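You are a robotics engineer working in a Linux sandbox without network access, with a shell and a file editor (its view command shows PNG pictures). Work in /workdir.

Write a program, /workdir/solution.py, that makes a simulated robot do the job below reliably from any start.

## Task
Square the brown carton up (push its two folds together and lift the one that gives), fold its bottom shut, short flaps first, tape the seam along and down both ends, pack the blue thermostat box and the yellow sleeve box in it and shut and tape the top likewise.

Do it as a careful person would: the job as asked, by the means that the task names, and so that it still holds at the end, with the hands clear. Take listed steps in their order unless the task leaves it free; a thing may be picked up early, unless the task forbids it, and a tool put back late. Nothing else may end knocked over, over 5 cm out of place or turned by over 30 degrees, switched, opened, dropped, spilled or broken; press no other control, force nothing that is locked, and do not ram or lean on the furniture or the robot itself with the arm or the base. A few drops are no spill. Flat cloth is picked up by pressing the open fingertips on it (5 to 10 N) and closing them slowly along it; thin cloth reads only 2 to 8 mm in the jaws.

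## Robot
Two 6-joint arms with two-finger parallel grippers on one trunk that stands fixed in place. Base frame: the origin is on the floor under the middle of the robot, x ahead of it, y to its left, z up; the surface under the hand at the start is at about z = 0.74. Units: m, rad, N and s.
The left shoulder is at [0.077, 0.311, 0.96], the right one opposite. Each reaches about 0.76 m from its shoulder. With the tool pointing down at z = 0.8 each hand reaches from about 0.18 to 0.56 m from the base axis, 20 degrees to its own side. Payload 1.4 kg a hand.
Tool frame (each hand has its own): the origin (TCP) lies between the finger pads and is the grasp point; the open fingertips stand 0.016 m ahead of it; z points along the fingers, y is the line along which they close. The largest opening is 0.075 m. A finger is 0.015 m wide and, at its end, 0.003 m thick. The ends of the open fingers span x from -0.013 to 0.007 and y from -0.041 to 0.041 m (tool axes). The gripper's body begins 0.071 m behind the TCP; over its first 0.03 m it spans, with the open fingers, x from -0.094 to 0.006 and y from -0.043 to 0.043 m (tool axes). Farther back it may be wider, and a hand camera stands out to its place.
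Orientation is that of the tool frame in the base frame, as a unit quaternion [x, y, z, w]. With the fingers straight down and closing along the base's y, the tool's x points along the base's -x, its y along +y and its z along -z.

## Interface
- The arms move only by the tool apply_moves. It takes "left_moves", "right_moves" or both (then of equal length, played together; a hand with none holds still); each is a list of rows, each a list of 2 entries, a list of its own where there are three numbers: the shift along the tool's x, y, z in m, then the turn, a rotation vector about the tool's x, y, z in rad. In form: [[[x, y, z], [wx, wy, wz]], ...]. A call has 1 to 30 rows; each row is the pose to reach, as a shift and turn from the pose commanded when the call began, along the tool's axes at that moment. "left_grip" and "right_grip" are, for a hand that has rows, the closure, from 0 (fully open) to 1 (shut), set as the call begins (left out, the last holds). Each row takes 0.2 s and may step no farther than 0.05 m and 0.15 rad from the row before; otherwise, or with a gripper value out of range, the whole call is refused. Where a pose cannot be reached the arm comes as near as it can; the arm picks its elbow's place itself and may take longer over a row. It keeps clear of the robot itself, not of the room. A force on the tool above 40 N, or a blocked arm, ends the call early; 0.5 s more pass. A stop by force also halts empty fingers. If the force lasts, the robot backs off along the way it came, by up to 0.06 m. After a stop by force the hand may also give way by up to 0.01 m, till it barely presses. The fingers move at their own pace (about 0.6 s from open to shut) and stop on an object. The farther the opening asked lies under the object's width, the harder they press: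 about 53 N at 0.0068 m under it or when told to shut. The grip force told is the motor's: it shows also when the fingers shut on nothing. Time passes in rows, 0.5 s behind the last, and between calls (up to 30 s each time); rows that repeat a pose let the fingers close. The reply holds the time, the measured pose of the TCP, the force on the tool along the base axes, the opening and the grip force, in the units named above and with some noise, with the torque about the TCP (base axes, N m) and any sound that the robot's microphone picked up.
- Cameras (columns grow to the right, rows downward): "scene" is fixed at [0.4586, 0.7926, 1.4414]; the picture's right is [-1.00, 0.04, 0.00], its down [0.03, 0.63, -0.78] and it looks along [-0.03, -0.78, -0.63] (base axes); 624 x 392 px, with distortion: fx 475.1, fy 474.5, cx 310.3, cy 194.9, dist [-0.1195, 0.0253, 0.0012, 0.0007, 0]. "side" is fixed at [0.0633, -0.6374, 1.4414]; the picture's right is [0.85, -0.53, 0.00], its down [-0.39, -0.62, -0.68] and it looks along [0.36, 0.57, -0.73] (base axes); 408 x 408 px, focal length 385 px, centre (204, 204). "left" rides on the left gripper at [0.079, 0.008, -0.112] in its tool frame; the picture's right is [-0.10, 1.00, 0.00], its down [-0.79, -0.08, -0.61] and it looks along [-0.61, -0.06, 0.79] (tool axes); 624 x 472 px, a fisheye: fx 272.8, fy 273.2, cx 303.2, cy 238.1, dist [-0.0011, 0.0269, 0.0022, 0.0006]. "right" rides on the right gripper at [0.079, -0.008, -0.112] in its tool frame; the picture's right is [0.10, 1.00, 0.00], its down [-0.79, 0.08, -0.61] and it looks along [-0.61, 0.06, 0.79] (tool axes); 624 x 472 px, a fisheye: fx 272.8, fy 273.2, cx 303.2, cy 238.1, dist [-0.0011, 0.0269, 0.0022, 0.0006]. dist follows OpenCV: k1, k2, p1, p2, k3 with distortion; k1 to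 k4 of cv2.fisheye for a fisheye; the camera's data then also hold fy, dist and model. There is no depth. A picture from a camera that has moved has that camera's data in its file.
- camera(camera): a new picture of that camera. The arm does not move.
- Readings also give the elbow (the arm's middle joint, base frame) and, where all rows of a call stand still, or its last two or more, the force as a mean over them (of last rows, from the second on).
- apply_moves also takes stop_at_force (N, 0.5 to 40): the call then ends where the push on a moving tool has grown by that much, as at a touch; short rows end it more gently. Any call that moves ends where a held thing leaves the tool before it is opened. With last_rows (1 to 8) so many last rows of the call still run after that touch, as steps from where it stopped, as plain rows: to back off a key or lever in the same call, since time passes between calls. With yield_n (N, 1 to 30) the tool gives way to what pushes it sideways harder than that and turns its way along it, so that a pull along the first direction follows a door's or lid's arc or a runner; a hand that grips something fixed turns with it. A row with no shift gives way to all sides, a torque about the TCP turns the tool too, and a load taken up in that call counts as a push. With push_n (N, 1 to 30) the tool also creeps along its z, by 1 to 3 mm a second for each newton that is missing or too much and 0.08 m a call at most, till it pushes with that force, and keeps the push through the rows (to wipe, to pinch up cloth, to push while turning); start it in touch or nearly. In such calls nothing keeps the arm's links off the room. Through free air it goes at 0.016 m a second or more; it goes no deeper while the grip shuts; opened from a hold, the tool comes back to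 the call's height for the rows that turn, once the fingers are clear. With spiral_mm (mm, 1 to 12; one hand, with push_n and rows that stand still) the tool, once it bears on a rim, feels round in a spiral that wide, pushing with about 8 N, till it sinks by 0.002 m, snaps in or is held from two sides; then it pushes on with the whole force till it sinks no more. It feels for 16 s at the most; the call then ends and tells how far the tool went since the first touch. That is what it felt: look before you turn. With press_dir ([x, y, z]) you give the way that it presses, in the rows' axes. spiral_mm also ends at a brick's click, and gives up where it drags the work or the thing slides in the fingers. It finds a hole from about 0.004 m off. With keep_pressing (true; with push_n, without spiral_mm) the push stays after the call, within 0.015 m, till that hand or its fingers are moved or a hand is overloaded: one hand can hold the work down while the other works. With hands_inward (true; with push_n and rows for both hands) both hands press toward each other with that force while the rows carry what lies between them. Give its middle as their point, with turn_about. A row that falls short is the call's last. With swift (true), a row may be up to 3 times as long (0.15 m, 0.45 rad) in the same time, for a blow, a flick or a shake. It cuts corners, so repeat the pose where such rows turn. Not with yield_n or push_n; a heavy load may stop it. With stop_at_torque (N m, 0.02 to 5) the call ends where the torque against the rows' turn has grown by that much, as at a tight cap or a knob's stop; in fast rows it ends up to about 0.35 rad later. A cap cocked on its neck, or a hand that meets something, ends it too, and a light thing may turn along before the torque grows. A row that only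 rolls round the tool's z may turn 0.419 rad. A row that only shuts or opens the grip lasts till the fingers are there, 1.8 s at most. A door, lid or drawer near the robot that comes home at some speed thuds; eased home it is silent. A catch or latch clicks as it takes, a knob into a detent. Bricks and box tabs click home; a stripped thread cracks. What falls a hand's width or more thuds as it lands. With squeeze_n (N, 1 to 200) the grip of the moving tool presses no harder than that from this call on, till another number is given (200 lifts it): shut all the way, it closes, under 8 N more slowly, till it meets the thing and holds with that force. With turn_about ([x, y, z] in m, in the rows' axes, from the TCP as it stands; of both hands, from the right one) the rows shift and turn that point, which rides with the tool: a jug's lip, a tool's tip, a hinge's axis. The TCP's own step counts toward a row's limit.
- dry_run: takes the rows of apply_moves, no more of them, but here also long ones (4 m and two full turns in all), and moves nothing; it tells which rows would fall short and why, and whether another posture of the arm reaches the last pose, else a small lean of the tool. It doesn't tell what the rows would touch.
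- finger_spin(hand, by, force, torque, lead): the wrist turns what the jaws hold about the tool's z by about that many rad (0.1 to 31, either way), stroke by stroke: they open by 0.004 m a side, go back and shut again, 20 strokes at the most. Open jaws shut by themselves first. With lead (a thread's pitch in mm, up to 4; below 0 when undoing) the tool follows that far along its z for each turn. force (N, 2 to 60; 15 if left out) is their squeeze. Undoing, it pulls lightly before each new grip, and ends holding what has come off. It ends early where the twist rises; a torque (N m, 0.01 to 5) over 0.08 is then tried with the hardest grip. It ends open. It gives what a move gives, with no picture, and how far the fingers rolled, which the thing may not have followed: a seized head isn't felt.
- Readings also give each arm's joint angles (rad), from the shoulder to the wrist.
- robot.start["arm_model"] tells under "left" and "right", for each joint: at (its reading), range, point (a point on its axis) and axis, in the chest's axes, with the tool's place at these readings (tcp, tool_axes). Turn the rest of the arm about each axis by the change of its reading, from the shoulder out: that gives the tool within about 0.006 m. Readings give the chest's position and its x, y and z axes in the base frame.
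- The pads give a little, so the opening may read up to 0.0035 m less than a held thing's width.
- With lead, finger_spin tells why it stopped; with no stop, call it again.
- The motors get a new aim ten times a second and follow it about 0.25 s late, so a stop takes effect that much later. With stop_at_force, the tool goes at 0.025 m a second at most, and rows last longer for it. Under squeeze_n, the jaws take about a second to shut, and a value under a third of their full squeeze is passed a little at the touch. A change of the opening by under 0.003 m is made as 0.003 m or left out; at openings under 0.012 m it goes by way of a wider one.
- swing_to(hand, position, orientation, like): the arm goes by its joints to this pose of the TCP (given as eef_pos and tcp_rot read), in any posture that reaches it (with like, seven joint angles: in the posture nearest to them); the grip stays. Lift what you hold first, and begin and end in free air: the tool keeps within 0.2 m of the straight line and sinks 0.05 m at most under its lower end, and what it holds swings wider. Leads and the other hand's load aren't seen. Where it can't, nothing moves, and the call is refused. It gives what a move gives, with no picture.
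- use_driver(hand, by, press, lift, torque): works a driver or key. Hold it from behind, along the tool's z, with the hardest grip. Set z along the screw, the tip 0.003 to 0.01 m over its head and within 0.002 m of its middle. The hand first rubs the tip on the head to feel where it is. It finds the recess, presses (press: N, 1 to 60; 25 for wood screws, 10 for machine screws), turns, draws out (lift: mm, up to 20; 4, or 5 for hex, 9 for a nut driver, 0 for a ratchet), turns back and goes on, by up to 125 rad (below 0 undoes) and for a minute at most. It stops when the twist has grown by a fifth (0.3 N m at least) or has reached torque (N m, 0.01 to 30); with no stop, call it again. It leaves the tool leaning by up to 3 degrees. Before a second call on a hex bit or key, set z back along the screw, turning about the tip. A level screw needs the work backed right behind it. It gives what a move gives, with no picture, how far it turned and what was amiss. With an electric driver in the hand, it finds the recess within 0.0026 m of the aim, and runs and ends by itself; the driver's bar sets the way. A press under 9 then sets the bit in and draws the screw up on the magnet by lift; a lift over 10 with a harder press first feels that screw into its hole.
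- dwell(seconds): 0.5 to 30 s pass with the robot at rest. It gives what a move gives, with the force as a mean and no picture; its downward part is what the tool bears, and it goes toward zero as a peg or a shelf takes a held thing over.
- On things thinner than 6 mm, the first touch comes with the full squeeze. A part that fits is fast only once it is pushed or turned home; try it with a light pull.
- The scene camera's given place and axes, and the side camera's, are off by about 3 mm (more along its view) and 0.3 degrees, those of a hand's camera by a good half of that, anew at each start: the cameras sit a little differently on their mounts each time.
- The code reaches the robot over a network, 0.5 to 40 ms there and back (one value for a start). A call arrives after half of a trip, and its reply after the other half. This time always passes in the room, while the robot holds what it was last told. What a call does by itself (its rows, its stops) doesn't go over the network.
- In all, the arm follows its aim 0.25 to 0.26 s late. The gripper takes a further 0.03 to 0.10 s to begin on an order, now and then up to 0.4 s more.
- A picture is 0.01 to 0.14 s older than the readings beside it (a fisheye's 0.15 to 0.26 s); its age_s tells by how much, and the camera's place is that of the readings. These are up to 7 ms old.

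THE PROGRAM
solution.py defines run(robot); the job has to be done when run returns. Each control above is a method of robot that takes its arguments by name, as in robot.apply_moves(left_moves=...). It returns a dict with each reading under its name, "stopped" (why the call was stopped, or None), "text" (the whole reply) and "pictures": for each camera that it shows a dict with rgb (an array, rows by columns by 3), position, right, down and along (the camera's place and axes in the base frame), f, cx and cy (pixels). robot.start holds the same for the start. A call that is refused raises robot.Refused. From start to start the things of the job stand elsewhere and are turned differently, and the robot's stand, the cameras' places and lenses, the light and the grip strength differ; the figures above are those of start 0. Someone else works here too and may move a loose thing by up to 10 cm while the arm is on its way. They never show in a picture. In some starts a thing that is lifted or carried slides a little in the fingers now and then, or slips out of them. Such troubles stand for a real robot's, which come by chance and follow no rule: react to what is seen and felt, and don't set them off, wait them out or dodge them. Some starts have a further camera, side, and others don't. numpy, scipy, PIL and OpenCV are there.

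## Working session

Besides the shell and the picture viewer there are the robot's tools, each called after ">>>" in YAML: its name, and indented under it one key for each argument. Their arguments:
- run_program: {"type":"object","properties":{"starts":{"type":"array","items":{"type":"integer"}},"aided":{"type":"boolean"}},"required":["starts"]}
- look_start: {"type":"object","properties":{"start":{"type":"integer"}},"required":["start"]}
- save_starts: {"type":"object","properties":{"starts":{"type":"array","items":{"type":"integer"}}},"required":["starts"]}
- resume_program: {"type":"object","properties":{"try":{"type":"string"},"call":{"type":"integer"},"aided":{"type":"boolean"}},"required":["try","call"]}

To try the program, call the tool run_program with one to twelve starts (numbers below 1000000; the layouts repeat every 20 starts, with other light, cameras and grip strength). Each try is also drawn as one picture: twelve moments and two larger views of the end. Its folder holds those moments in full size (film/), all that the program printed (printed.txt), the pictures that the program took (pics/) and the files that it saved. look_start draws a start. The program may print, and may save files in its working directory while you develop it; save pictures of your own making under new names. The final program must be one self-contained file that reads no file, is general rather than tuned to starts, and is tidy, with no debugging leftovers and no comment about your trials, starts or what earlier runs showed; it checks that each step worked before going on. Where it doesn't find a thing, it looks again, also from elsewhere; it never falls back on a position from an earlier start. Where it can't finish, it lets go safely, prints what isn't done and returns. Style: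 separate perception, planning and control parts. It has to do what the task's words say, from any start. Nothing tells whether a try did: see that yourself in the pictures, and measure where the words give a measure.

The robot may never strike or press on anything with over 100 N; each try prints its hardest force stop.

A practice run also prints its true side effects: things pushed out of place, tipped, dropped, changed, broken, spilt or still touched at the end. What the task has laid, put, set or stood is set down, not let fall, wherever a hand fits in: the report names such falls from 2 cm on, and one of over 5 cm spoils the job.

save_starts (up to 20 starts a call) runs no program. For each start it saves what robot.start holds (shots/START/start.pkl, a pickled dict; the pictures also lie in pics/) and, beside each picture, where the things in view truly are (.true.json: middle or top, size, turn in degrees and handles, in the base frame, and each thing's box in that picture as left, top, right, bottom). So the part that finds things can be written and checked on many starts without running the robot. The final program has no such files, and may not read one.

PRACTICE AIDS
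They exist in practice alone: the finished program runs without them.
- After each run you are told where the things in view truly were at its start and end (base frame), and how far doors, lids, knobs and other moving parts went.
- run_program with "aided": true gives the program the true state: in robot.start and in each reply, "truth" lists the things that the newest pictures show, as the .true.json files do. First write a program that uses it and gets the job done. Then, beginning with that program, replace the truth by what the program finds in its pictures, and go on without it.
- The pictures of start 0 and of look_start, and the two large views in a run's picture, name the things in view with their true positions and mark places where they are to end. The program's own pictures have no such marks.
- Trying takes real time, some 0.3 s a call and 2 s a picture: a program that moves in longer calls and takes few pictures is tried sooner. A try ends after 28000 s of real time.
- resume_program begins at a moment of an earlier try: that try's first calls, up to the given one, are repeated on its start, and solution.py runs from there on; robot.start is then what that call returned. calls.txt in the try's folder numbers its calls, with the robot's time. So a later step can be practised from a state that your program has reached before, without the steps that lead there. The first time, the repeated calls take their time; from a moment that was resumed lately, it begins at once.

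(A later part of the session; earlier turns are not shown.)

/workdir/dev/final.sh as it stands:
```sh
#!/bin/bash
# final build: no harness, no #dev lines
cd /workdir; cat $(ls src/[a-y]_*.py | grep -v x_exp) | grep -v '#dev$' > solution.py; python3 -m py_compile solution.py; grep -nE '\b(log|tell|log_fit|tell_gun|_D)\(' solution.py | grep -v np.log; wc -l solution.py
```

```bash
cd /workdir && dev/final.sh && awk 'length>100' solution.py | head; wc -l solution.py; cp solution.py final_103.py; python -c "import ast;ast.parse(open('solution.py').read())"; grep -n -i -E "#dev|truth|open\(|imwrite|\.save\(|pickle" solution.py | head; diff final_096.py final_103.py
```

```text
2902 solution.py
2902 solution.py
821c821,824
<     return filled(ramp(p.warm, 0.18, 0.45) * ramp(p.green / np.maximum(p.warm, 0.3), 0.2, 0.27))
---
>     """Where the picture is overexposed, only a slight lack of blue tells yellow from white."""
>     plain = ramp(p.warm, 0.18, 0.45) * ramp(p.green / np.maximum(p.warm, 0.3), 0.2, 0.27)
>     bleached = ramp(p.rgb[..., 1], 228, 244) * ramp(p.green + p.warm / 2, 0.05, 0.14)
>     return filled(np.maximum(plain, bleached))
1416c1419
<             "right": folds.astride(carton.wall, out=0.06).raised(0.01)}, folds
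---
>             "right": folds.astride(carton.wall, out=0.06).raised(0.02)}, folds
2103,2104c2106,2108
<     pictures = cell.view("left", [0.46, 0.05, TABLE], [0.33, 0.15, 1.1], near=0.33, far=0.45)
<     pictures += cell.view("right", [0.44, -0.6, TABLE], [0.33, -0.55, 1.05], near=0.3, far=0.42)
---
>     left_half, right_half = on_table(0.46, 0.05, 0), on_table(0.44, -0.6, 0)
>     pictures = cell.view("left", left_half.p, [0.33, 0.15, 1.1], near=0.33, far=0.45)
>     pictures += cell.view("right", right_half.p, [0.33, -0.55, 1.05], near=0.3, far=0.42)
2107,2108c2111,2112
<     wanted = [(Box(name=name, colour=colour), 90) for name, colour in BOXES.items()]
<     for thing, turn in wanted + [(Gun(), 180)]:
---
>     wanted = [(Box(name=name, colour=colour).at(left_half), 90) for name, colour in BOXES.items()]
>     for thing, turn in wanted + [(Gun().at(right_half), 180)]:
2325c2329,2330
<     The left fingertip keeps the carton from sliding until the wall leans over it."""
---
>     The left fingertip keeps the carton from sliding until the wall leans over it. The right jaws
>     give way as the fold widens between them."""
2328,2331c2333,2338
<     body.grip(["right"], AJAR, rows=2)
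<     body.move(step=0.01, left=[folds.left(out=0.008), folds.left(down=3)],
<               right=[folds.astride(carton.wall, out=0.014).raised(0.009)]
<               + [folds.astride(wall, 2) for wall in np.linspace(carton.wall, 110, 8)])
---
>     body.grip(["right"], AJAR, squeeze=14, rows=3)
>     way_in = [folds.astride(carton.wall, out=out).raised(up)
>               for out, up in ((0.05, 0.02), (0.014, 0.007))]
>     body.move(step=0.01,
>               left=[folds.left(out=0.02).raised(0.012), folds.left(out=0.008), folds.left(down=3)],
>               right=way_in + [folds.astride(wall, 2) for wall in np.linspace(carton.wall, 110, 8)])
```

>>> run_program:
  starts: [4000,4001,4002,4003,4004,4005,4006,4007,4008,4009]

```text
start 4000: the program ran to its end; ended at 797 s after 386 calls; force stops 0; side effects: none; picture: runs/103_start4000/film.png
truly, at the start (base frame, m): brown carton middle [0.388, -0.127, 0.742], turned -91.0 degrees; blue thermostat box middle [0.464, 0.097, 0.76], turned -64.0 degrees; brown carton inside top [0.344, -0.127, 0.818], turned -91.0 degrees; yellow sleeve box middle [0.576, 0.274, 0.76], turned 14.0 degrees; brown carton left bottom flap middle [0.304, -0.096, 0.748], turned to 0.0 degrees (shut 90.0, open 0.0); brown carton front bottom flap middle [0.3, -0.126, 0.742], turned to 0.0 degrees (shut 90.0, open 0.0); brown carton left wall middle [0.389, -0.097, 0.748], turned to 2.0 degrees (shut 90.0, open 0.0); brown carton back bottom flap middle [0.298, -0.276, 0.751], turned to 0.0 degrees (shut 90.0, open 0.0); brown carton left top flap middle [0.474, -0.098, 0.748], turned to 0.0 degrees (shut 90.0, open 0.0); brown carton front top flap middle [0.477, -0.128, 0.742], turned to 0.0 degrees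 (shut 90.0, open 0.0); brown carton back wall middle [0.387, -0.277, 0.751], turned to 178.0 degrees (shut 90.0, open 0.0); brown carton back top flap middle [0.476, -0.278, 0.751], turned to 0.0 degrees (shut 90.0, open 0.0)
truly, at the end (base frame, m): brown carton middle [0.464, -0.059, 0.792], turned -58.0 degrees; red tape gun middle [0.497, -0.589, 0.769], turned 22.0 degrees; brown carton right top flap middle [0.436, -0.159, 0.839], turned to 90.0 degrees (shut 90.0, open 0.0); brown carton back wall middle [0.334, -0.142, 0.792], turned to 90.4 degrees (shut 90.0, open 0.0); brown carton back top flap middle [0.366, -0.122, 0.843], turned to 90.2 degrees (shut 90.0, open 0.0); brown carton right wall middle [0.456, -0.191, 0.792], turned to 89.6 degrees (shut 90.0, open 0.0); brown carton back bottom flap middle [0.366, -0.122, 0.742], turned to 90.0 degrees (shut 90.0, open 0.0)
truly, parts that move: brown carton left bottom flap turns from 90 (shut) to 0 (open) degrees: 0 at the start, 0 to 99.1 on the way, 89.7 at the end; brown carton front bottom flap turns from 90 (shut) to 0 (open) degrees: 0 at the start, -1.5 to 90.2 on the way, 90 at the end; brown carton left wall turns from 90 (shut) to 0 (open) degrees: 2 at the start, 2 to 130.7 on the way, 89.6 at the end; brown carton back bottom flap turns from 90 (shut) to 0 (open) degrees: 0 at the start, -22.9 to 90.3 on the way, 90 at the end; brown carton left top flap turns from 90 (shut) to 0 (open) degrees: 0 at the start, -1.7 to 98 on the way, 90 at the end; brown carton front top flap turns from 90 (shut) to 0 (open) degrees: 0 at the start, -0.5 to 90.3 on the way, 90.3 at the end; brown carton back wall turns from 90 (shut) to 0 (open) degrees: 178 at the start, 49.3 to 178 on the way, 90.4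 at the end; brown carton back top flap turns from 90 (shut) to 0 (open) degrees: 0 at the start, 0 to 90.3 on the way, 90.2 at the end

start 4001: the program ran to its end; ended at 843 s after 442 calls; force stops 0; side effects: none; picture: runs/103_start4001/film.png
truly, at the start (base frame, m): brown carton middle [0.388, -0.181, 0.742], turned -112.0 degrees; blue thermostat box middle [0.28, 0.009, 0.76], turned 9.0 degrees; brown carton inside top [0.347, -0.165, 0.818], turned -112.0 degrees; yellow sleeve box middle [0.542, 0.053, 0.76], turned -23.0 degrees; brown carton back bottom flap middle [0.25, -0.288, 0.751], turned to 0.0 degrees (shut 90.0, open 0.0); brown carton back wall middle [0.333, -0.32, 0.751], turned to 178.0 degrees (shut 90.0, open 0.0); brown carton front bottom flap middle [0.306, -0.148, 0.742], turned to 0.0 degrees (shut 90.0, open 0.0); brown carton left bottom flap middle [0.32, -0.122, 0.748], turned to 0.0 degrees (shut 90.0, open 0.0); brown carton right bottom flap middle [0.243, -0.317, 0.744], turned to -0.0 degrees (shut 90.0, open 0.0); brown carton left wall middle [0.399, -0.153, 0.748], turned to 2.0 degrees (shut 90.0, open 0.0); brown carton right wall middle [0.322, -0.349, 0.744], turned to 2.0 degrees (shut 90.0, open 0.0); brown carton back top flap middle [0.415, -0.353, 0.751], turned to 0.0 degrees (shut 90.0, open 0.0); brown carton front top flap middle [0.471, -0.214, 0.742], turned to 0.0 degrees (shut 90.0, open 0.0); brown carton left top flap middle [0.478, -0.184, 0.748], turned to 0.0 degrees (shut 90.0, open 0.0); brown carton right top flap middle [0.401, -0.38, 0.744], turned to -0.0 degrees (shut 90.0, open 0.0); leaflet middle [0.713, -0.307, 0.873], turned -95.0 degrees
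truly, at the end (base frame, m): brown carton middle [0.451, -0.057, 0.792], turned -57.0 degrees; red tape gun middle [0.433, -0.62, 0.769], turned -1.0 degrees; brown carton right top flap middle [0.424, -0.157, 0.839], turned to 90.0 degrees (shut 90.0, open 0.0); brown carton right wall middle [0.445, -0.189, 0.792], turned to 89.5 degrees (shut 90.0, open 0.0); brown carton back wall middle [0.323, -0.141, 0.792], turned to 90.5 degrees (shut 90.0, open 0.0); brown carton back top flap middle [0.355, -0.12, 0.843], turned to 90.2 degrees (shut 90.0, open 0.0); brown carton back bottom flap middle [0.355, -0.12, 0.742], turned to 90.0 degrees (shut 90.0, open 0.0); brown carton front top flap middle [0.419, -0.078, 0.843], turned to 90.3 degrees (shut 90.0, open 0.0)
truly, parts that move: brown carton back bottom flap turns from 90 (shut) to 0 (open) degrees: 0 at the start, -23.8 to 90.3 on the way, 90 at the end; brown carton back wall turns from 90 (shut) to 0 (open) degrees: 178 at the start, 48.3 to 178 on the way, 90.5 at the end; brown carton front bottom flap turns from 90 (shut) to 0 (open) degrees: 0 at the start, -1.5 to 90.2 on the way, 90 at the end; brown carton left bottom flap turns from 90 (shut) to 0 (open) degrees: 0 at the start, -0.4 to 100.8 on the way, 89.7 at the end; brown carton right bottom flap turns from 90 (shut) to 0 (open) degrees: -0 at the start, -1.1 to 97.1 on the way, 89.7 at the end; brown carton left wall turns from 90 (shut) to 0 (open) degrees: 2 at the start, 2 to 131.7 on the way, 89.5 at the end; brown carton right wall turns from 90 (shut) to 0 (open) degrees: 2 at the start, 2 to 131.7 on the way, 89.5 at the end; brown carton back top flap turns from 90 (shut) to 0 (open) degrees: 0 at the start, 0 to 90.3 on the way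, 90.2 at the end

start 4002: the program ran to its end; ended at 809 s after 402 calls; force stops 0; side effects: none; picture: runs/103_start4002/film.png
truly, at the start (base frame, m): brown carton middle [0.476, -0.274, 0.742], turned -94.0 degrees; blue thermostat box middle [0.399, -0.067, 0.76], turned 34.0 degrees; brown carton inside top [0.432, -0.271, 0.818], turned -94.0 degrees; yellow sleeve box middle [0.58, 0.017, 0.76], turned 80.0 degrees; brown carton left bottom flap middle [0.393, -0.239, 0.748], turned to 0.0 degrees (shut 90.0, open 0.0); brown carton front bottom flap middle [0.387, -0.268, 0.742], turned to 0.0 degrees (shut 90.0, open 0.0); brown carton left wall middle [0.478, -0.244, 0.748], turned to 2.0 degrees (shut 90.0, open 0.0); brown carton back bottom flap middle [0.378, -0.418, 0.751], turned to 0.0 degrees (shut 90.0, open 0.0); brown carton right bottom flap middle [0.38, -0.448, 0.744], turned to -0.0 degrees (shut 90.0, open 0.0); brown carton back wall middle [0.466, -0.424, 0.751], turned to 178.0 degrees (shut 90.0, open 0.0); brown carton left top flap middle [0.563, -0.249, 0.748], turned to 0.0 degrees (shut 90.0, open 0.0); brown carton front top flap middle [0.565, -0.28, 0.742], turned to 0.0 degrees (shut 90.0, open 0.0); brown carton back top flap middle [0.555, -0.429, 0.751], turned to 0.0 degrees (shut 90.0, open 0.0)
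truly, at the end (base frame, m): brown carton middle [0.453, -0.08, 0.792], turned -57.0 degrees; brown carton right top flap middle [0.427, -0.18, 0.839], turned to 90.0 degrees (shut 90.0, open 0.0); brown carton back top flap middle [0.357, -0.144, 0.843], turned to 90.3 degrees (shut 90.0, open 0.0); brown carton back wall middle [0.325, -0.165, 0.792], turned to 90.5 degrees (shut 90.0, open 0.0); brown carton right wall middle [0.448, -0.212, 0.792], turned to 89.5 degrees (shut 90.0, open 0.0); red tape gun middle [0.488, -0.684, 0.769], turned 13.0 degrees; brown carton back bottom flap middle [0.357, -0.144, 0.742], turned to 90.0 degrees (shut 90.0, open 0.0); brown carton front top flap middle [0.421, -0.101, 0.843], turned to 90.3 degrees (shut 90.0, open 0.0); brown carton left top flap middle [0.351, -0.065, 0.839], turned to 90.0 degrees (shut 90.0, open 0.0)
truly, parts that move: brown carton left bottom flap turns from 90 (shut) to 0 (open) degrees: 0 at the start, 0 to 101.8 on the way, 89.7 at the end; brown carton front bottom flap turns from 90 (shut) to 0 (open) degrees: 0 at the start, 0 to 90.1 on the way, 90 at the end; brown carton left wall turns from 90 (shut) to 0 (open) degrees: 2 at the start, 2 to 131.6 on the way, 89.5 at the end; brown carton back bottom flap turns from 90 (shut) to 0 (open) degrees: 0 at the start, -23.4 to 90.3 on the way, 90 at the end; brown carton right bottom flap turns from 90 (shut) to 0 (open) degrees: -0 at the start, -1.5 to 97.3 on the way, 89.7 at the end; brown carton back wall turns from 90 (shut) to 0 (open) degrees: 178 at the start, 48.4 to 178 on the way, 90.5 at the end; brown carton left top flap turns from 90 (shut) to 0 (open) degrees: 0 at the start, -1.3 to 98.1 on the way, 90 at the end; brown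 carton front top flap turns from 90 (shut) to 0 (open) degrees: 0 at the start, -16.2 to 90.3 on the way, 90.3 at the end

start 4003: the program ran to its end; ended at 911 s after 470 calls; force stops 0; side effects: none; picture: runs/103_start4003/film.png
truly, at the start (base frame, m): brown carton middle [0.402, -0.27, 0.742], turned -87.0 degrees; blue thermostat box middle [0.558, -0.058, 0.76], turned -14.0 degrees; brown carton inside top [0.358, -0.273, 0.818], turned -87.0 degrees; yellow sleeve box middle [0.393, -0.032, 0.76], turned 112.0 degrees; brown carton back bottom flap middle [0.322, -0.425, 0.751], turned to 0.0 degrees (shut 90.0, open 0.0); brown carton right bottom flap middle [0.328, -0.455, 0.744], turned to -0.0 degrees (shut 90.0, open 0.0); brown carton front bottom flap middle [0.314, -0.275, 0.742], turned to 0.0 degrees (shut 90.0, open 0.0); brown carton back wall middle [0.411, -0.42, 0.751], turned to 178.0 degrees (shut 90.0, open 0.0); brown carton left bottom flap middle [0.316, -0.245, 0.748], turned to 0.0 degrees (shut 90.0, open 0.0); brown carton right wall middle [0.413, -0.45, 0.744], turned to 2.0 degrees (shut 90.0, open 0.0); brown carton left wall middle [0.401, -0.24, 0.748], turned to 2.0 degrees (shut 90.0, open 0.0); brown carton back top flap middle [0.5, -0.415, 0.751], turned to 0.0 degrees (shut 90.0, open 0.0); brown carton front top flap middle [0.491, -0.265, 0.742], turned to 0.0 degrees (shut 90.0, open 0.0); brown carton left top flap middle [0.486, -0.235, 0.748], turned to 0.0 degrees (shut 90.0, open 0.0)
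truly, at the end (base frame, m): brown carton middle [0.452, -0.06, 0.792], turned -54.0 degrees; brown carton right top flap middle [0.43, -0.162, 0.839], turned to 89.9 degrees (shut 90.0, open 0.0); brown carton back wall middle [0.328, -0.152, 0.792], turned to 90.7 degrees (shut 90.0, open 0.0); brown carton back top flap middle [0.359, -0.129, 0.843], turned to 90.2 degrees (shut 90.0, open 0.0); brown carton right wall middle [0.453, -0.193, 0.792], turned to 89.3 degrees (shut 90.0, open 0.0); red tape gun middle [0.505, -0.716, 0.769], turned -1.0 degrees; brown carton back bottom flap middle [0.359, -0.129, 0.742], turned to 90.0 degrees (shut 90.0, open 0.0); brown carton front top flap middle [0.421, -0.083, 0.843], turned to 89.6 degrees (shut 90.0, open 0.0)
truly, parts that move: brown carton back bottom flap turns from 90 (shut) to 0 (open) degrees: 0 at the start, -22.9 to 90.3 on the way, 90 at the end; brown carton right bottom flap turns from 90 (shut) to 0 (open) degrees: -0 at the start, -1.5 to 101.7 on the way, 89.7 at the end; brown carton front bottom flap turns from 90 (shut) to 0 (open) degrees: 0 at the start, 0 to 90.3 on the way, 90 at the end; brown carton back wall turns from 90 (shut) to 0 (open) degrees: 178 at the start, 48 to 178 on the way, 90.7 at the end; brown carton left bottom flap turns from 90 (shut) to 0 (open) degrees: 0 at the start, 0 to 105.5 on the way, 89.7 at the end; brown carton right wall turns from 90 (shut) to 0 (open) degrees: 2 at the start, 2 to 132 on the way, 89.3 at the end; brown carton left wall turns from 90 (shut) to 0 (open) degrees: 2 at the start, 2 to 132 on the way, 89.3 at the end; brown carton back top flap turns from 90 (shut) to 0 (open) degrees: 0 at the start, -0.7 to 90.3 on the way, 90.2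 at the end

start 4004: the program ran to its end; ended at 827 s after 459 calls; force stops 6, the hardest at 48 N; side effects: none; picture: runs/103_start4004/film.png
truly, at the start (base frame, m): brown carton middle [0.314, -0.172, 0.742], turned -84.0 degrees; blue thermostat box middle [0.305, 0.028, 0.76], turned -161.0 degrees; brown carton inside top [0.27, -0.177, 0.818], turned -84.0 degrees; yellow sleeve box middle [0.371, 0.174, 0.76], turned 172.0 degrees; brown carton back top flap middle [0.418, -0.312, 0.751], turned to 0.0 degrees (shut 90.0, open 0.0); brown carton back wall middle [0.33, -0.321, 0.751], turned to 178.0 degrees (shut 90.0, open 0.0); brown carton front top flap middle [0.403, -0.163, 0.742], turned to 0.0 degrees (shut 90.0, open 0.0); brown carton left top flap middle [0.396, -0.133, 0.748], turned to 0.0 degrees (shut 90.0, open 0.0); brown carton left wall middle [0.311, -0.142, 0.748], turned to 2.0 degrees (shut 90.0, open 0.0); brown carton right top flap middle [0.417, -0.342, 0.744], turned to -0.0 degrees (shut 90.0, open 0.0); brown carton right wall middle [0.333, -0.351, 0.744], turned to 2.0 degrees (shut 90.0, open 0.0); brown carton back bottom flap middle [0.241, -0.33, 0.751], turned to 0.0 degrees (shut 90.0, open 0.0); brown carton front bottom flap middle [0.226, -0.181, 0.742], turned to 0.0 degrees (shut 90.0, open 0.0); brown carton left bottom flap middle [0.227, -0.151, 0.748], turned to 0.0 degrees (shut 90.0, open 0.0); brown carton right bottom flap middle [0.248, -0.36, 0.744], turned to -0.0 degrees (shut 90.0, open 0.0); leaflet middle [0.586, -0.114, 0.873], turned -89.0 degrees
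truly, at the end (base frame, m): brown carton middle [0.422, 0.027, 0.792], turned -71.0 degrees; blue thermostat box middle [0.35, -0.005, 0.767], turned 108.0 degrees; yellow sleeve box middle [0.349, -0.004, 0.807], turned 108.0 degrees; red tape gun middle [0.368, -0.589, 0.769], turned -11.0 degrees; brown carton left top flap middle [0.315, 0.102, 0.877], turned to 1.5 degrees (shut 90.0, open 0.0); brown carton right top flap middle [0.383, -0.098, 0.877], turned to 1.5 degrees (shut 90.0, open 0.0); brown carton left wall middle [0.315, 0.103, 0.792], turned to 89.5 degrees (shut 90.0, open 0.0); brown carton right wall middle [0.384, -0.099, 0.792], turned to 89.5 degrees (shut 90.0, open 0.0)
truly, parts that move: brown carton back top flap turns from 90 (shut) to 0 (open) degrees: 0 at the start, -0.9 to 3.1 on the way, 1.3 at the end; brown carton back wall turns from 90 (shut) to 0 (open) degrees: 178 at the start, 48.8 to 178 on the way, 90.5 at the end; brown carton front top flap turns from 90 (shut) to 0 (open) degrees: 0 at the start, -0.1 to 17.7 on the way, 6.1 at the end; brown carton left top flap turns from 90 (shut) to 0 (open) degrees: 0 at the start, -1 to 2.6 on the way, 1.5 at the end; brown carton left wall turns from 90 (shut) to 0 (open) degrees: 2 at the start, 2 to 131.2 on the way, 89.5 at the end; brown carton right top flap turns from 90 (shut) to 0 (open) degrees: -0 at the start, -0 to 2.4 on the way, 1.5 at the end; brown carton right wall turns from 90 (shut) to 0 (open) degrees: 2 at the start, 2 to 131.2 on the way, 89.5 at the end; brown carton back bottom flap turns from 90 (shut) to 0 (open) degrees: 0 at the start, -44.9 to 90.3 on the way, 90 at the end
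Stopped: a move stopped: stopped in row 17 (right hand): the force on the tool passed its limit at 44 N (the readings are from after the stop); the commanded pose is now the measured one. Not done: folding the top shut, taping the top, putting the tape gun back, taking the hands clear.

start 4005: the program ran to its end; ended at 768 s after 375 calls; force stops 0; side effects: none; picture: runs/103_start4005/film.png
truly, at the start (base frame, m): brown carton middle [0.305, -0.254, 0.742], turned -86.0 degrees; blue thermostat box middle [0.45, -0.064, 0.76], turned 109.0 degrees; brown carton inside top [0.261, -0.257, 0.818], turned -86.0 degrees; yellow sleeve box middle [0.444, 0.124, 0.76], turned 3.0 degrees; brown carton left wall middle [0.303, -0.224, 0.748], turned to 2.0 degrees (shut 90.0, open 0.0); brown carton back wall middle [0.316, -0.403, 0.751], turned to 178.0 degrees (shut 90.0, open 0.0); brown carton front bottom flap middle [0.217, -0.26, 0.742], turned to 0.0 degrees (shut 90.0, open 0.0); brown carton left bottom flap middle [0.218, -0.23, 0.748], turned to 0.0 degrees (shut 90.0, open 0.0); brown carton back bottom flap middle [0.228, -0.41, 0.751], turned to 0.0 degrees (shut 90.0, open 0.0); brown carton left top flap middle [0.388, -0.217, 0.748], turned to 0.0 degrees (shut 90.0, open 0.0); brown carton front top flap middle [0.394, -0.247, 0.742], turned to 0.0 degrees (shut 90.0, open 0.0); brown carton right wall middle [0.318, -0.433, 0.744], turned to 2.0 degrees (shut 90.0, open 0.0); brown carton back top flap middle [0.405, -0.397, 0.751], turned to 0.0 degrees (shut 90.0, open 0.0); brown carton right bottom flap middle [0.234, -0.439, 0.744], turned to -0.0 degrees (shut 90.0, open 0.0); brown carton right top flap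 middle [0.403, -0.427, 0.744], turned to -0.0 degrees (shut 90.0, open 0.0); red tape gun middle [0.374, -0.629, 0.769], turned 21.0 degrees
truly, at the end (base frame, m): brown carton middle [0.45, -0.06, 0.792], turned -54.0 degrees; red tape gun middle [0.374, -0.63, 0.769], turned 21.0 degrees; brown carton right top flap middle [0.428, -0.162, 0.839], turned to 90.0 degrees (shut 90.0, open 0.0); brown carton back wall middle [0.326, -0.151, 0.792], turned to 90.4 degrees (shut 90.0, open 0.0); brown carton back top flap middle [0.357, -0.129, 0.843], turned to 90.3 degrees (shut 90.0, open 0.0); brown carton right wall middle [0.45, -0.192, 0.792], turned to 89.6 degrees (shut 90.0, open 0.0); brown carton back bottom flap middle [0.357, -0.129, 0.742], turned to 90.0 degrees (shut 90.0, open 0.0); brown carton front top flap middle [0.419, -0.083, 0.843], turned to 90.3 degrees (shut 90.0, open 0.0)
truly, parts that move: brown carton left wall turns from 90 (shut) to 0 (open) degrees: 2 at the start, 2 to 131 on the way, 89.6 at the end; brown carton back wall turns from 90 (shut) to 0 (open) degrees: 178 at the start, 49 to 178 on the way, 90.4 at the end; brown carton front bottom flap turns from 90 (shut) to 0 (open) degrees: 0 at the start, -1.5 to 90 on the way, 90 at the end; brown carton left bottom flap turns from 90 (shut) to 0 (open) degrees: 0 at the start, 0 to 102.4 on the way, 89.7 at the end; brown carton back bottom flap turns from 90 (shut) to 0 (open) degrees: 0 at the start, -23.1 to 90 on the way, 90 at the end; brown carton left top flap turns from 90 (shut) to 0 (open) degrees: 0 at the start, -1.4 to 98.2 on the way, 90 at the end; brown carton front top flap turns from 90 (shut) to 0 (open) degrees: 0 at the start, -18.6 to 90.3 on the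 way, 90.3 at the end; brown carton right wall turns from 90 (shut) to 0 (open) degrees: 2 at the start, 2 to 131 on the way, 89.6 at the end

start 4006: the program ran to its end; ended at 815 s after 414 calls; force stops 0; side effects: none; picture: runs/103_start4006/film.png
truly, at the start (base frame, m): brown carton middle [0.445, -0.155, 0.742], turned -90.0 degrees; blue thermostat box middle [0.519, 0.013, 0.76], turned -16.0 degrees; brown carton inside top [0.4, -0.155, 0.818], turned -90.0 degrees; yellow sleeve box middle [0.487, 0.176, 0.76], turned 1.0 degrees; brown carton back bottom flap middle [0.356, -0.305, 0.751], turned to 0.0 degrees (shut 90.0, open 0.0); brown carton front bottom flap middle [0.356, -0.155, 0.742], turned to 0.0 degrees (shut 90.0, open 0.0); brown carton left bottom flap middle [0.36, -0.125, 0.748], turned to 0.0 degrees (shut 90.0, open 0.0); brown carton right bottom flap middle [0.36, -0.335, 0.744], turned to -0.0 degrees (shut 90.0, open 0.0); brown carton back wall middle [0.445, -0.305, 0.751], turned to 178.0 degrees (shut 90.0, open 0.0); brown carton left wall middle [0.445, -0.125, 0.748], turned to 2.0 degrees (shut 90.0, open 0.0); brown carton right wall middle [0.445, -0.335, 0.744], turned to 2.0 degrees (shut 90.0, open 0.0); brown carton back top flap middle [0.534, -0.305, 0.751], turned to 0.0 degrees (shut 90.0, open 0.0); brown carton front top flap middle [0.534, -0.155, 0.742], turned to 0.0 degrees (shut 90.0, open 0.0); brown carton left top flap middle [0.53, -0.125, 0.748], turned to 0.0 degrees (shut 90.0, open 0.0); brown carton right top flap middle [0.53, -0.335, 0.744], turned to -0.0 degrees (shut 90.0, open 0.0); red tape gun middle [0.484, -0.591, 0.769], turned 10.0 degrees
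truly, at the end (base frame, m): brown carton middle [0.454, -0.06, 0.792], turned -57.0 degrees; red tape gun middle [0.484, -0.594, 0.769], turned 10.0 degrees; brown carton right top flap middle [0.427, -0.16, 0.839], turned to 90.0 degrees (shut 90.0, open 0.0); brown carton back wall middle [0.325, -0.145, 0.792], turned to 90.4 degrees (shut 90.0, open 0.0); brown carton right wall middle [0.448, -0.192, 0.792], turned to 89.6 degrees (shut 90.0, open 0.0); brown carton back top flap middle [0.357, -0.124, 0.843], turned to 90.3 degrees (shut 90.0, open 0.0); brown carton back bottom flap middle [0.357, -0.124, 0.742], turned to 90.0 degrees (shut 90.0, open 0.0); brown carton front top flap middle [0.422, -0.081, 0.843], turned to 90.3 degrees (shut 90.0, open 0.0)
truly, parts that move: brown carton back bottom flap turns from 90 (shut) to 0 (open) degrees: 0 at the start, -23.3 to 90.3 on the way, 90 at the end; brown carton front bottom flap turns from 90 (shut) to 0 (open) degrees: 0 at the start, -0.3 to 90.3 on the way, 90 at the end; brown carton left bottom flap turns from 90 (shut) to 0 (open) degrees: 0 at the start, 0 to 102.4 on the way, 89.7 at the end; brown carton right bottom flap turns from 90 (shut) to 0 (open) degrees: -0 at the start, -1.4 to 98.1 on the way, 89.7 at the end; brown carton back wall turns from 90 (shut) to 0 (open) degrees: 178 at the start, 48 to 178 on the way, 90.4 at the end; brown carton left wall turns from 90 (shut) to 0 (open) degrees: 2 at the start, 2 to 132 on the way, 89.6 at the end; brown carton right wall turns from 90 (shut) to 0 (open) degrees: 2 at the start, 2 to 132 on the way, 89.6 at the end; brown carton back top flap turns from 90 (shut) to 0 (open) degrees: 0 at the start, -0.4 to 90.3 on the way, 90.3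 at the end

start 4007: the program ran to its end; ended at 839 s after 426 calls; force stops 0; side effects: none; picture: runs/103_start4007/film.png
truly, at the start (base frame, m): brown carton middle [0.381, -0.248, 0.742], turned -60.0 degrees; blue thermostat box middle [0.63, -0.067, 0.76], turned -34.0 degrees; brown carton inside top [0.342, -0.271, 0.818], turned -60.0 degrees; yellow sleeve box middle [0.441, -0.027, 0.76], turned 6.0 degrees; brown carton left bottom flap middle [0.292, -0.265, 0.748], turned to 0.0 degrees (shut 90.0, open 0.0); brown carton front bottom flap middle [0.304, -0.293, 0.742], turned to 0.0 degrees (shut 90.0, open 0.0); brown carton left wall middle [0.365, -0.222, 0.748], turned to 2.0 degrees (shut 90.0, open 0.0); brown carton back bottom flap middle [0.379, -0.423, 0.751], turned to 0.0 degrees (shut 90.0, open 0.0); brown carton back wall middle [0.456, -0.378, 0.751], turned to 178.0 degrees (shut 90.0, open 0.0); brown carton left top flap middle [0.439, -0.18, 0.748], turned to 0.0 degrees (shut 90.0, open 0.0); brown carton front top flap middle [0.457, -0.204, 0.742], turned to 0.0 degrees (shut 90.0, open 0.0); brown carton back top flap middle [0.533, -0.334, 0.751], turned to 0.0 degrees (shut 90.0, open 0.0)
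truly, at the end (base frame, m): brown carton middle [0.445, -0.056, 0.792], turned -54.0 degrees; brown carton right top flap middle [0.423, -0.157, 0.839], turned to 89.9 degrees (shut 90.0, open 0.0); brown carton back wall middle [0.321, -0.146, 0.792], turned to 90.4 degrees (shut 90.0, open 0.0); brown carton back top flap middle [0.352, -0.124, 0.843], turned to 90.2 degrees (shut 90.0, open 0.0); brown carton right wall middle [0.445, -0.188, 0.792], turned to 89.6 degrees (shut 90.0, open 0.0); red tape gun middle [0.513, -0.669, 0.769], turned 20.0 degrees; brown carton back bottom flap middle [0.352, -0.124, 0.742], turned to 90.0 degrees (shut 90.0, open 0.0); brown carton front top flap middle [0.414, -0.078, 0.843], turned to 90.1 degrees (shut 90.0, open 0.0)
truly, parts that move: brown carton left bottom flap turns from 90 (shut) to 0 (open) degrees: 0 at the start, 0 to 101.9 on the way, 89.7 at the end; brown carton front bottom flap turns from 90 (shut) to 0 (open) degrees: 0 at the start, -1.5 to 90.3 on the way, 90 at the end; brown carton left wall turns from 90 (shut) to 0 (open) degrees: 2 at the start, 2 to 131.4 on the way, 89.6 at the end; brown carton back bottom flap turns from 90 (shut) to 0 (open) degrees: 0 at the start, -23.2 to 90.3 on the way, 90 at the end; brown carton back wall turns from 90 (shut) to 0 (open) degrees: 178 at the start, 48.6 to 178 on the way, 90.4 at the end; brown carton left top flap turns from 90 (shut) to 0 (open) degrees: 0 at the start, -1.4 to 98 on the way, 89.9 at the end; brown carton front top flap turns from 90 (shut) to 0 (open) degrees: 0 at the start, -25 to 90.1 on the way, 90.1 at the end; brown carton back top flap turns from 90 (shut) to 0 (open) degrees: 0 at the start, -0.4 to 90.3 on the way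, 90.2 at the end

start 4008: the program ran to its end; ended at 853 s after 442 calls; force stops 0; side effects: none; picture: runs/103_start4008/film.png
truly, at the start (base frame, m): brown carton middle [0.483, -0.261, 0.742], turned -85.0 degrees; blue thermostat box middle [0.458, -0.029, 0.76], turned -123.0 degrees; brown carton inside top [0.438, -0.265, 0.818], turned -85.0 degrees; yellow sleeve box middle [0.642, -0.093, 0.76], turned -179.0 degrees; brown carton left bottom flap middle [0.396, -0.238, 0.748], turned to 0.0 degrees (shut 90.0, open 0.0); brown carton front bottom flap middle [0.394, -0.268, 0.742], turned to 0.0 degrees (shut 90.0, open 0.0); brown carton back bottom flap middle [0.406, -0.418, 0.751], turned to 0.0 degrees (shut 90.0, open 0.0); brown carton left wall middle [0.48, -0.231, 0.748], turned to 2.0 degrees (shut 90.0, open 0.0); brown carton right bottom flap middle [0.412, -0.447, 0.744], turned to -0.0 degrees (shut 90.0, open 0.0); brown carton back wall middle [0.495, -0.411, 0.751], turned to 178.0 degrees (shut 90.0, open 0.0); brown carton left top flap middle [0.565, -0.225, 0.748], turned to 0.0 degrees (shut 90.0, open 0.0); brown carton front top flap middle [0.571, -0.254, 0.742], turned to 0.0 degrees (shut 90.0, open 0.0); brown carton back top flap middle [0.583, -0.404, 0.751], turned to 0.0 degrees (shut 90.0, open 0.0)
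truly, at the end (base frame, m): brown carton middle [0.449, -0.058, 0.792], turned -54.0 degrees; brown carton right top flap middle [0.427, -0.16, 0.839], turned to 90.0 degrees (shut 90.0, open 0.0); brown carton back wall middle [0.325, -0.15, 0.792], turned to 90.4 degrees (shut 90.0, open 0.0); brown carton back top flap middle [0.356, -0.127, 0.843], turned to 90.3 degrees (shut 90.0, open 0.0); brown carton right wall middle [0.45, -0.19, 0.792], turned to 89.6 degrees (shut 90.0, open 0.0); red tape gun middle [0.53, -0.648, 0.769], turned -10.0 degrees; brown carton back bottom flap middle [0.356, -0.127, 0.742], turned to 90.0 degrees (shut 90.0, open 0.0); brown carton front top flap middle [0.418, -0.081, 0.843], turned to 90.3 degrees (shut 90.0, open 0.0)
truly, parts that move: brown carton left bottom flap turns from 90 (shut) to 0 (open) degrees: 0 at the start, 0 to 104.5 on the way, 89.7 at the end; brown carton front bottom flap turns from 90 (shut) to 0 (open) degrees: 0 at the start, 0 to 90.3 on the way, 90 at the end; brown carton back bottom flap turns from 90 (shut) to 0 (open) degrees: 0 at the start, -23.5 to 90.3 on the way, 90 at the end; brown carton left wall turns from 90 (shut) to 0 (open) degrees: 2 at the start, 2 to 133.1 on the way, 89.6 at the end; brown carton right bottom flap turns from 90 (shut) to 0 (open) degrees: -0 at the start, -1.5 to 100.6 on the way, 89.7 at the end; brown carton back wall turns from 90 (shut) to 0 (open) degrees: 178 at the start, 46.9 to 178 on the way, 90.4 at the end; brown carton left top flap turns from 90 (shut) to 0 (open) degrees: 0 at the start, -1.4 to 98.2 on the way, 90 at the end; brown carton front top flap turns from 90 (shut) to 0 (open) degrees: 0 at the start, -21.8 to 90.3 on the way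, 90.3 at the end

start 4009: the program ran to its end; ended at 809 s after 410 calls; force stops 0; side effects: none; picture: runs/103_start4009/film.png
truly, at the start (base frame, m): blue thermostat box middle [0.429, 0.009, 0.76], turned -180.0 degrees; brown carton inside top [0.4, -0.155, 0.818], turned -90.0 degrees; yellow sleeve box middle [0.477, 0.167, 0.76], turned 83.0 degrees; brown carton front bottom flap middle [0.356, -0.155, 0.742], turned to 0.0 degrees (shut 90.0, open 0.0); brown carton left bottom flap middle [0.36, -0.125, 0.748], turned to 0.0 degrees (shut 90.0, open 0.0); brown carton left wall middle [0.445, -0.125, 0.748], turned to 2.0 degrees (shut 90.0, open 0.0); brown carton back bottom flap middle [0.356, -0.305, 0.751], turned to 0.0 degrees (shut 90.0, open 0.0); brown carton back wall middle [0.445, -0.305, 0.751], turned to 178.0 degrees (shut 90.0, open 0.0); brown carton right bottom flap middle [0.36, -0.335, 0.744], turned to -0.0 degrees (shut 90.0, open 0.0); brown carton right wall middle [0.445, -0.335, 0.744], turned to 2.0 degrees (shut 90.0, open 0.0); brown carton left top flap middle [0.53, -0.125, 0.748], turned to 0.0 degrees (shut 90.0, open 0.0); brown carton front top flap middle [0.534, -0.155, 0.742], turned to 0.0 degrees (shut 90.0, open 0.0); brown carton back top flap middle [0.534, -0.305, 0.751], turned to 0.0 degrees (shut 90.0, open 0.0)
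truly, at the end (base frame, m): brown carton middle [0.452, -0.081, 0.792], turned -57.0 degrees; red tape gun middle [0.481, -0.591, 0.769], turned 10.0 degrees; brown carton right top flap middle [0.426, -0.181, 0.839], turned to 90.0 degrees (shut 90.0, open 0.0); brown carton back top flap middle [0.356, -0.145, 0.843], turned to 90.3 degrees (shut 90.0, open 0.0); brown carton back wall middle [0.324, -0.166, 0.792], turned to 90.5 degrees (shut 90.0, open 0.0); brown carton right wall middle [0.447, -0.213, 0.792], turned to 89.5 degrees (shut 90.0, open 0.0); brown carton back bottom flap middle [0.356, -0.145, 0.742], turned to 90.0 degrees (shut 90.0, open 0.0); brown carton front top flap middle [0.42, -0.102, 0.843], turned to 90.3 degrees (shut 90.0, open 0.0); brown carton left top flap middle [0.351, -0.066, 0.839], turned to 90.0 degrees (shut 90.0, open 0.0)
truly, parts that move: brown carton front bottom flap turns from 90 (shut) to 0 (open) degrees: 0 at the start, 0 to 90.3 on the way, 90 at the end; brown carton left bottom flap turns from 90 (shut) to 0 (open) degrees: 0 at the start, 0 to 101.7 on the way, 89.7 at the end; brown carton left wall turns from 90 (shut) to 0 (open) degrees: 2 at the start, 2 to 132.2 on the way, 89.5 at the end; brown carton back bottom flap turns from 90 (shut) to 0 (open) degrees: 0 at the start, -23.1 to 90.3 on the way, 90 at the end; brown carton back wall turns from 90 (shut) to 0 (open) degrees: 178 at the start, 47.8 to 178 on the way, 90.5 at the end; brown carton right bottom flap turns from 90 (shut) to 0 (open) degrees: -0 at the start, -1.5 to 97.9 on the way, 89.7 at the end; brown carton right wall turns from 90 (shut) to 0 (open) degrees: 2 at the start, 2 to 132.2 on the way, 89.5 at the end; brown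 carton left top flap turns from 90 (shut) to 0 (open) degrees: 0 at the start, -1.3 to 98 on the way, 90 at the end
```

View /workdir/runs/103_start4004/film.png

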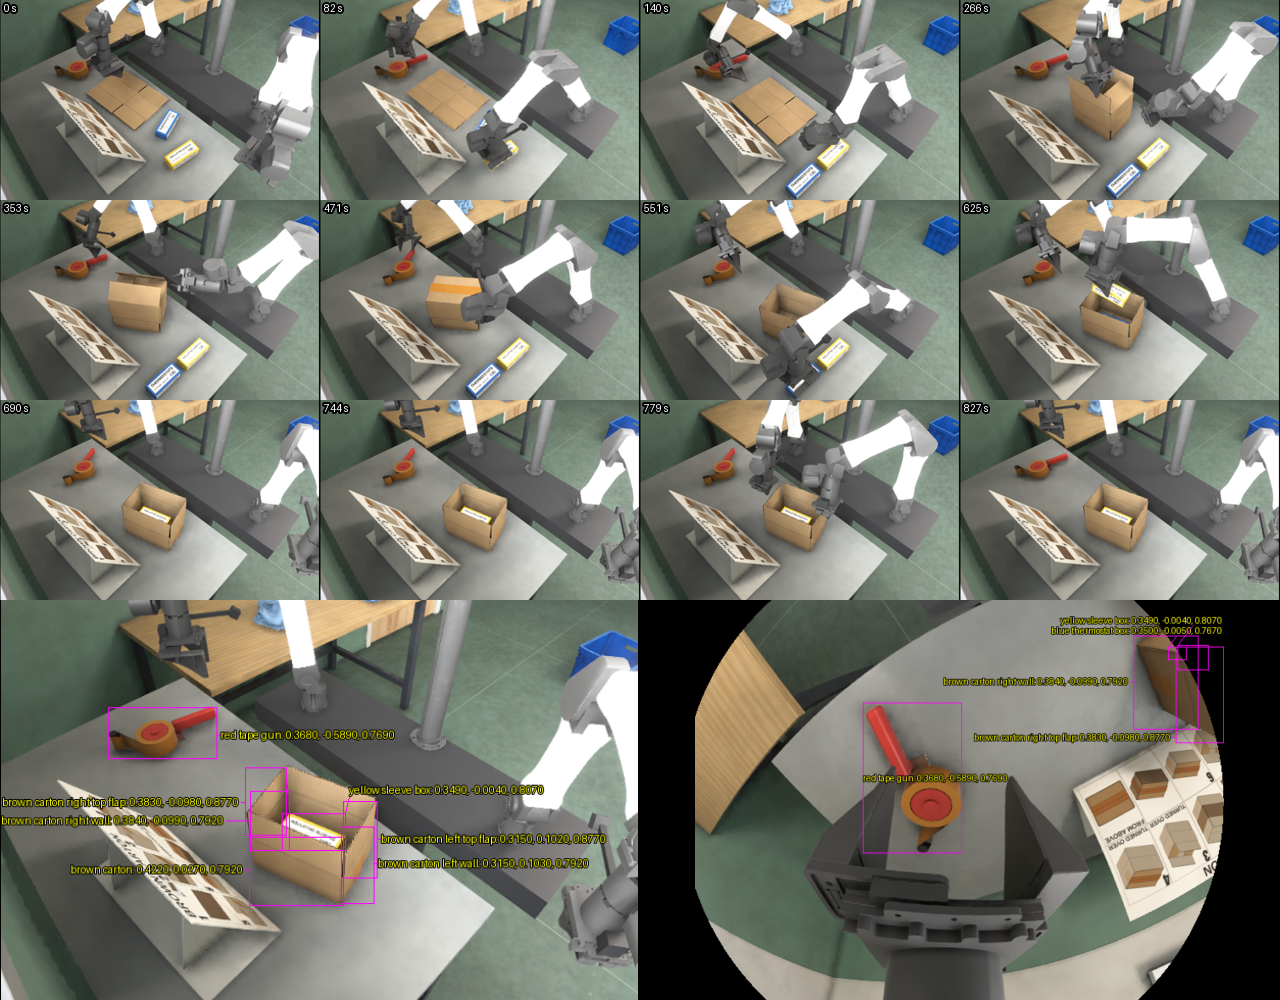

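```bash
cd /workdir; cat runs/103_start4004/printed.txt; ls runs/103_start4004; grep -n -i "stop" runs/103_start4004/calls.txt | cut -c1-260 | tail -30; tail -5 runs/103_start4004/calls.txt | cut -c1-200
```

```text
Stopped: a move stopped: stopped in row 17 (right hand): the force on the tool passed its limit at 44 N (the readings are from after the stop); the commanded pose is now the measured one. Not done: folding the top shut, taping the top, putting the tape gun back, taking the hands clear.
calls.txt
film
film.png
pics
printed.txt
solution.py
455 821.1 s camera
456 821.2 s camera
457 822.2 s apply_moves
458 823.1 s apply_moves
459 826.5 s apply_moves
```

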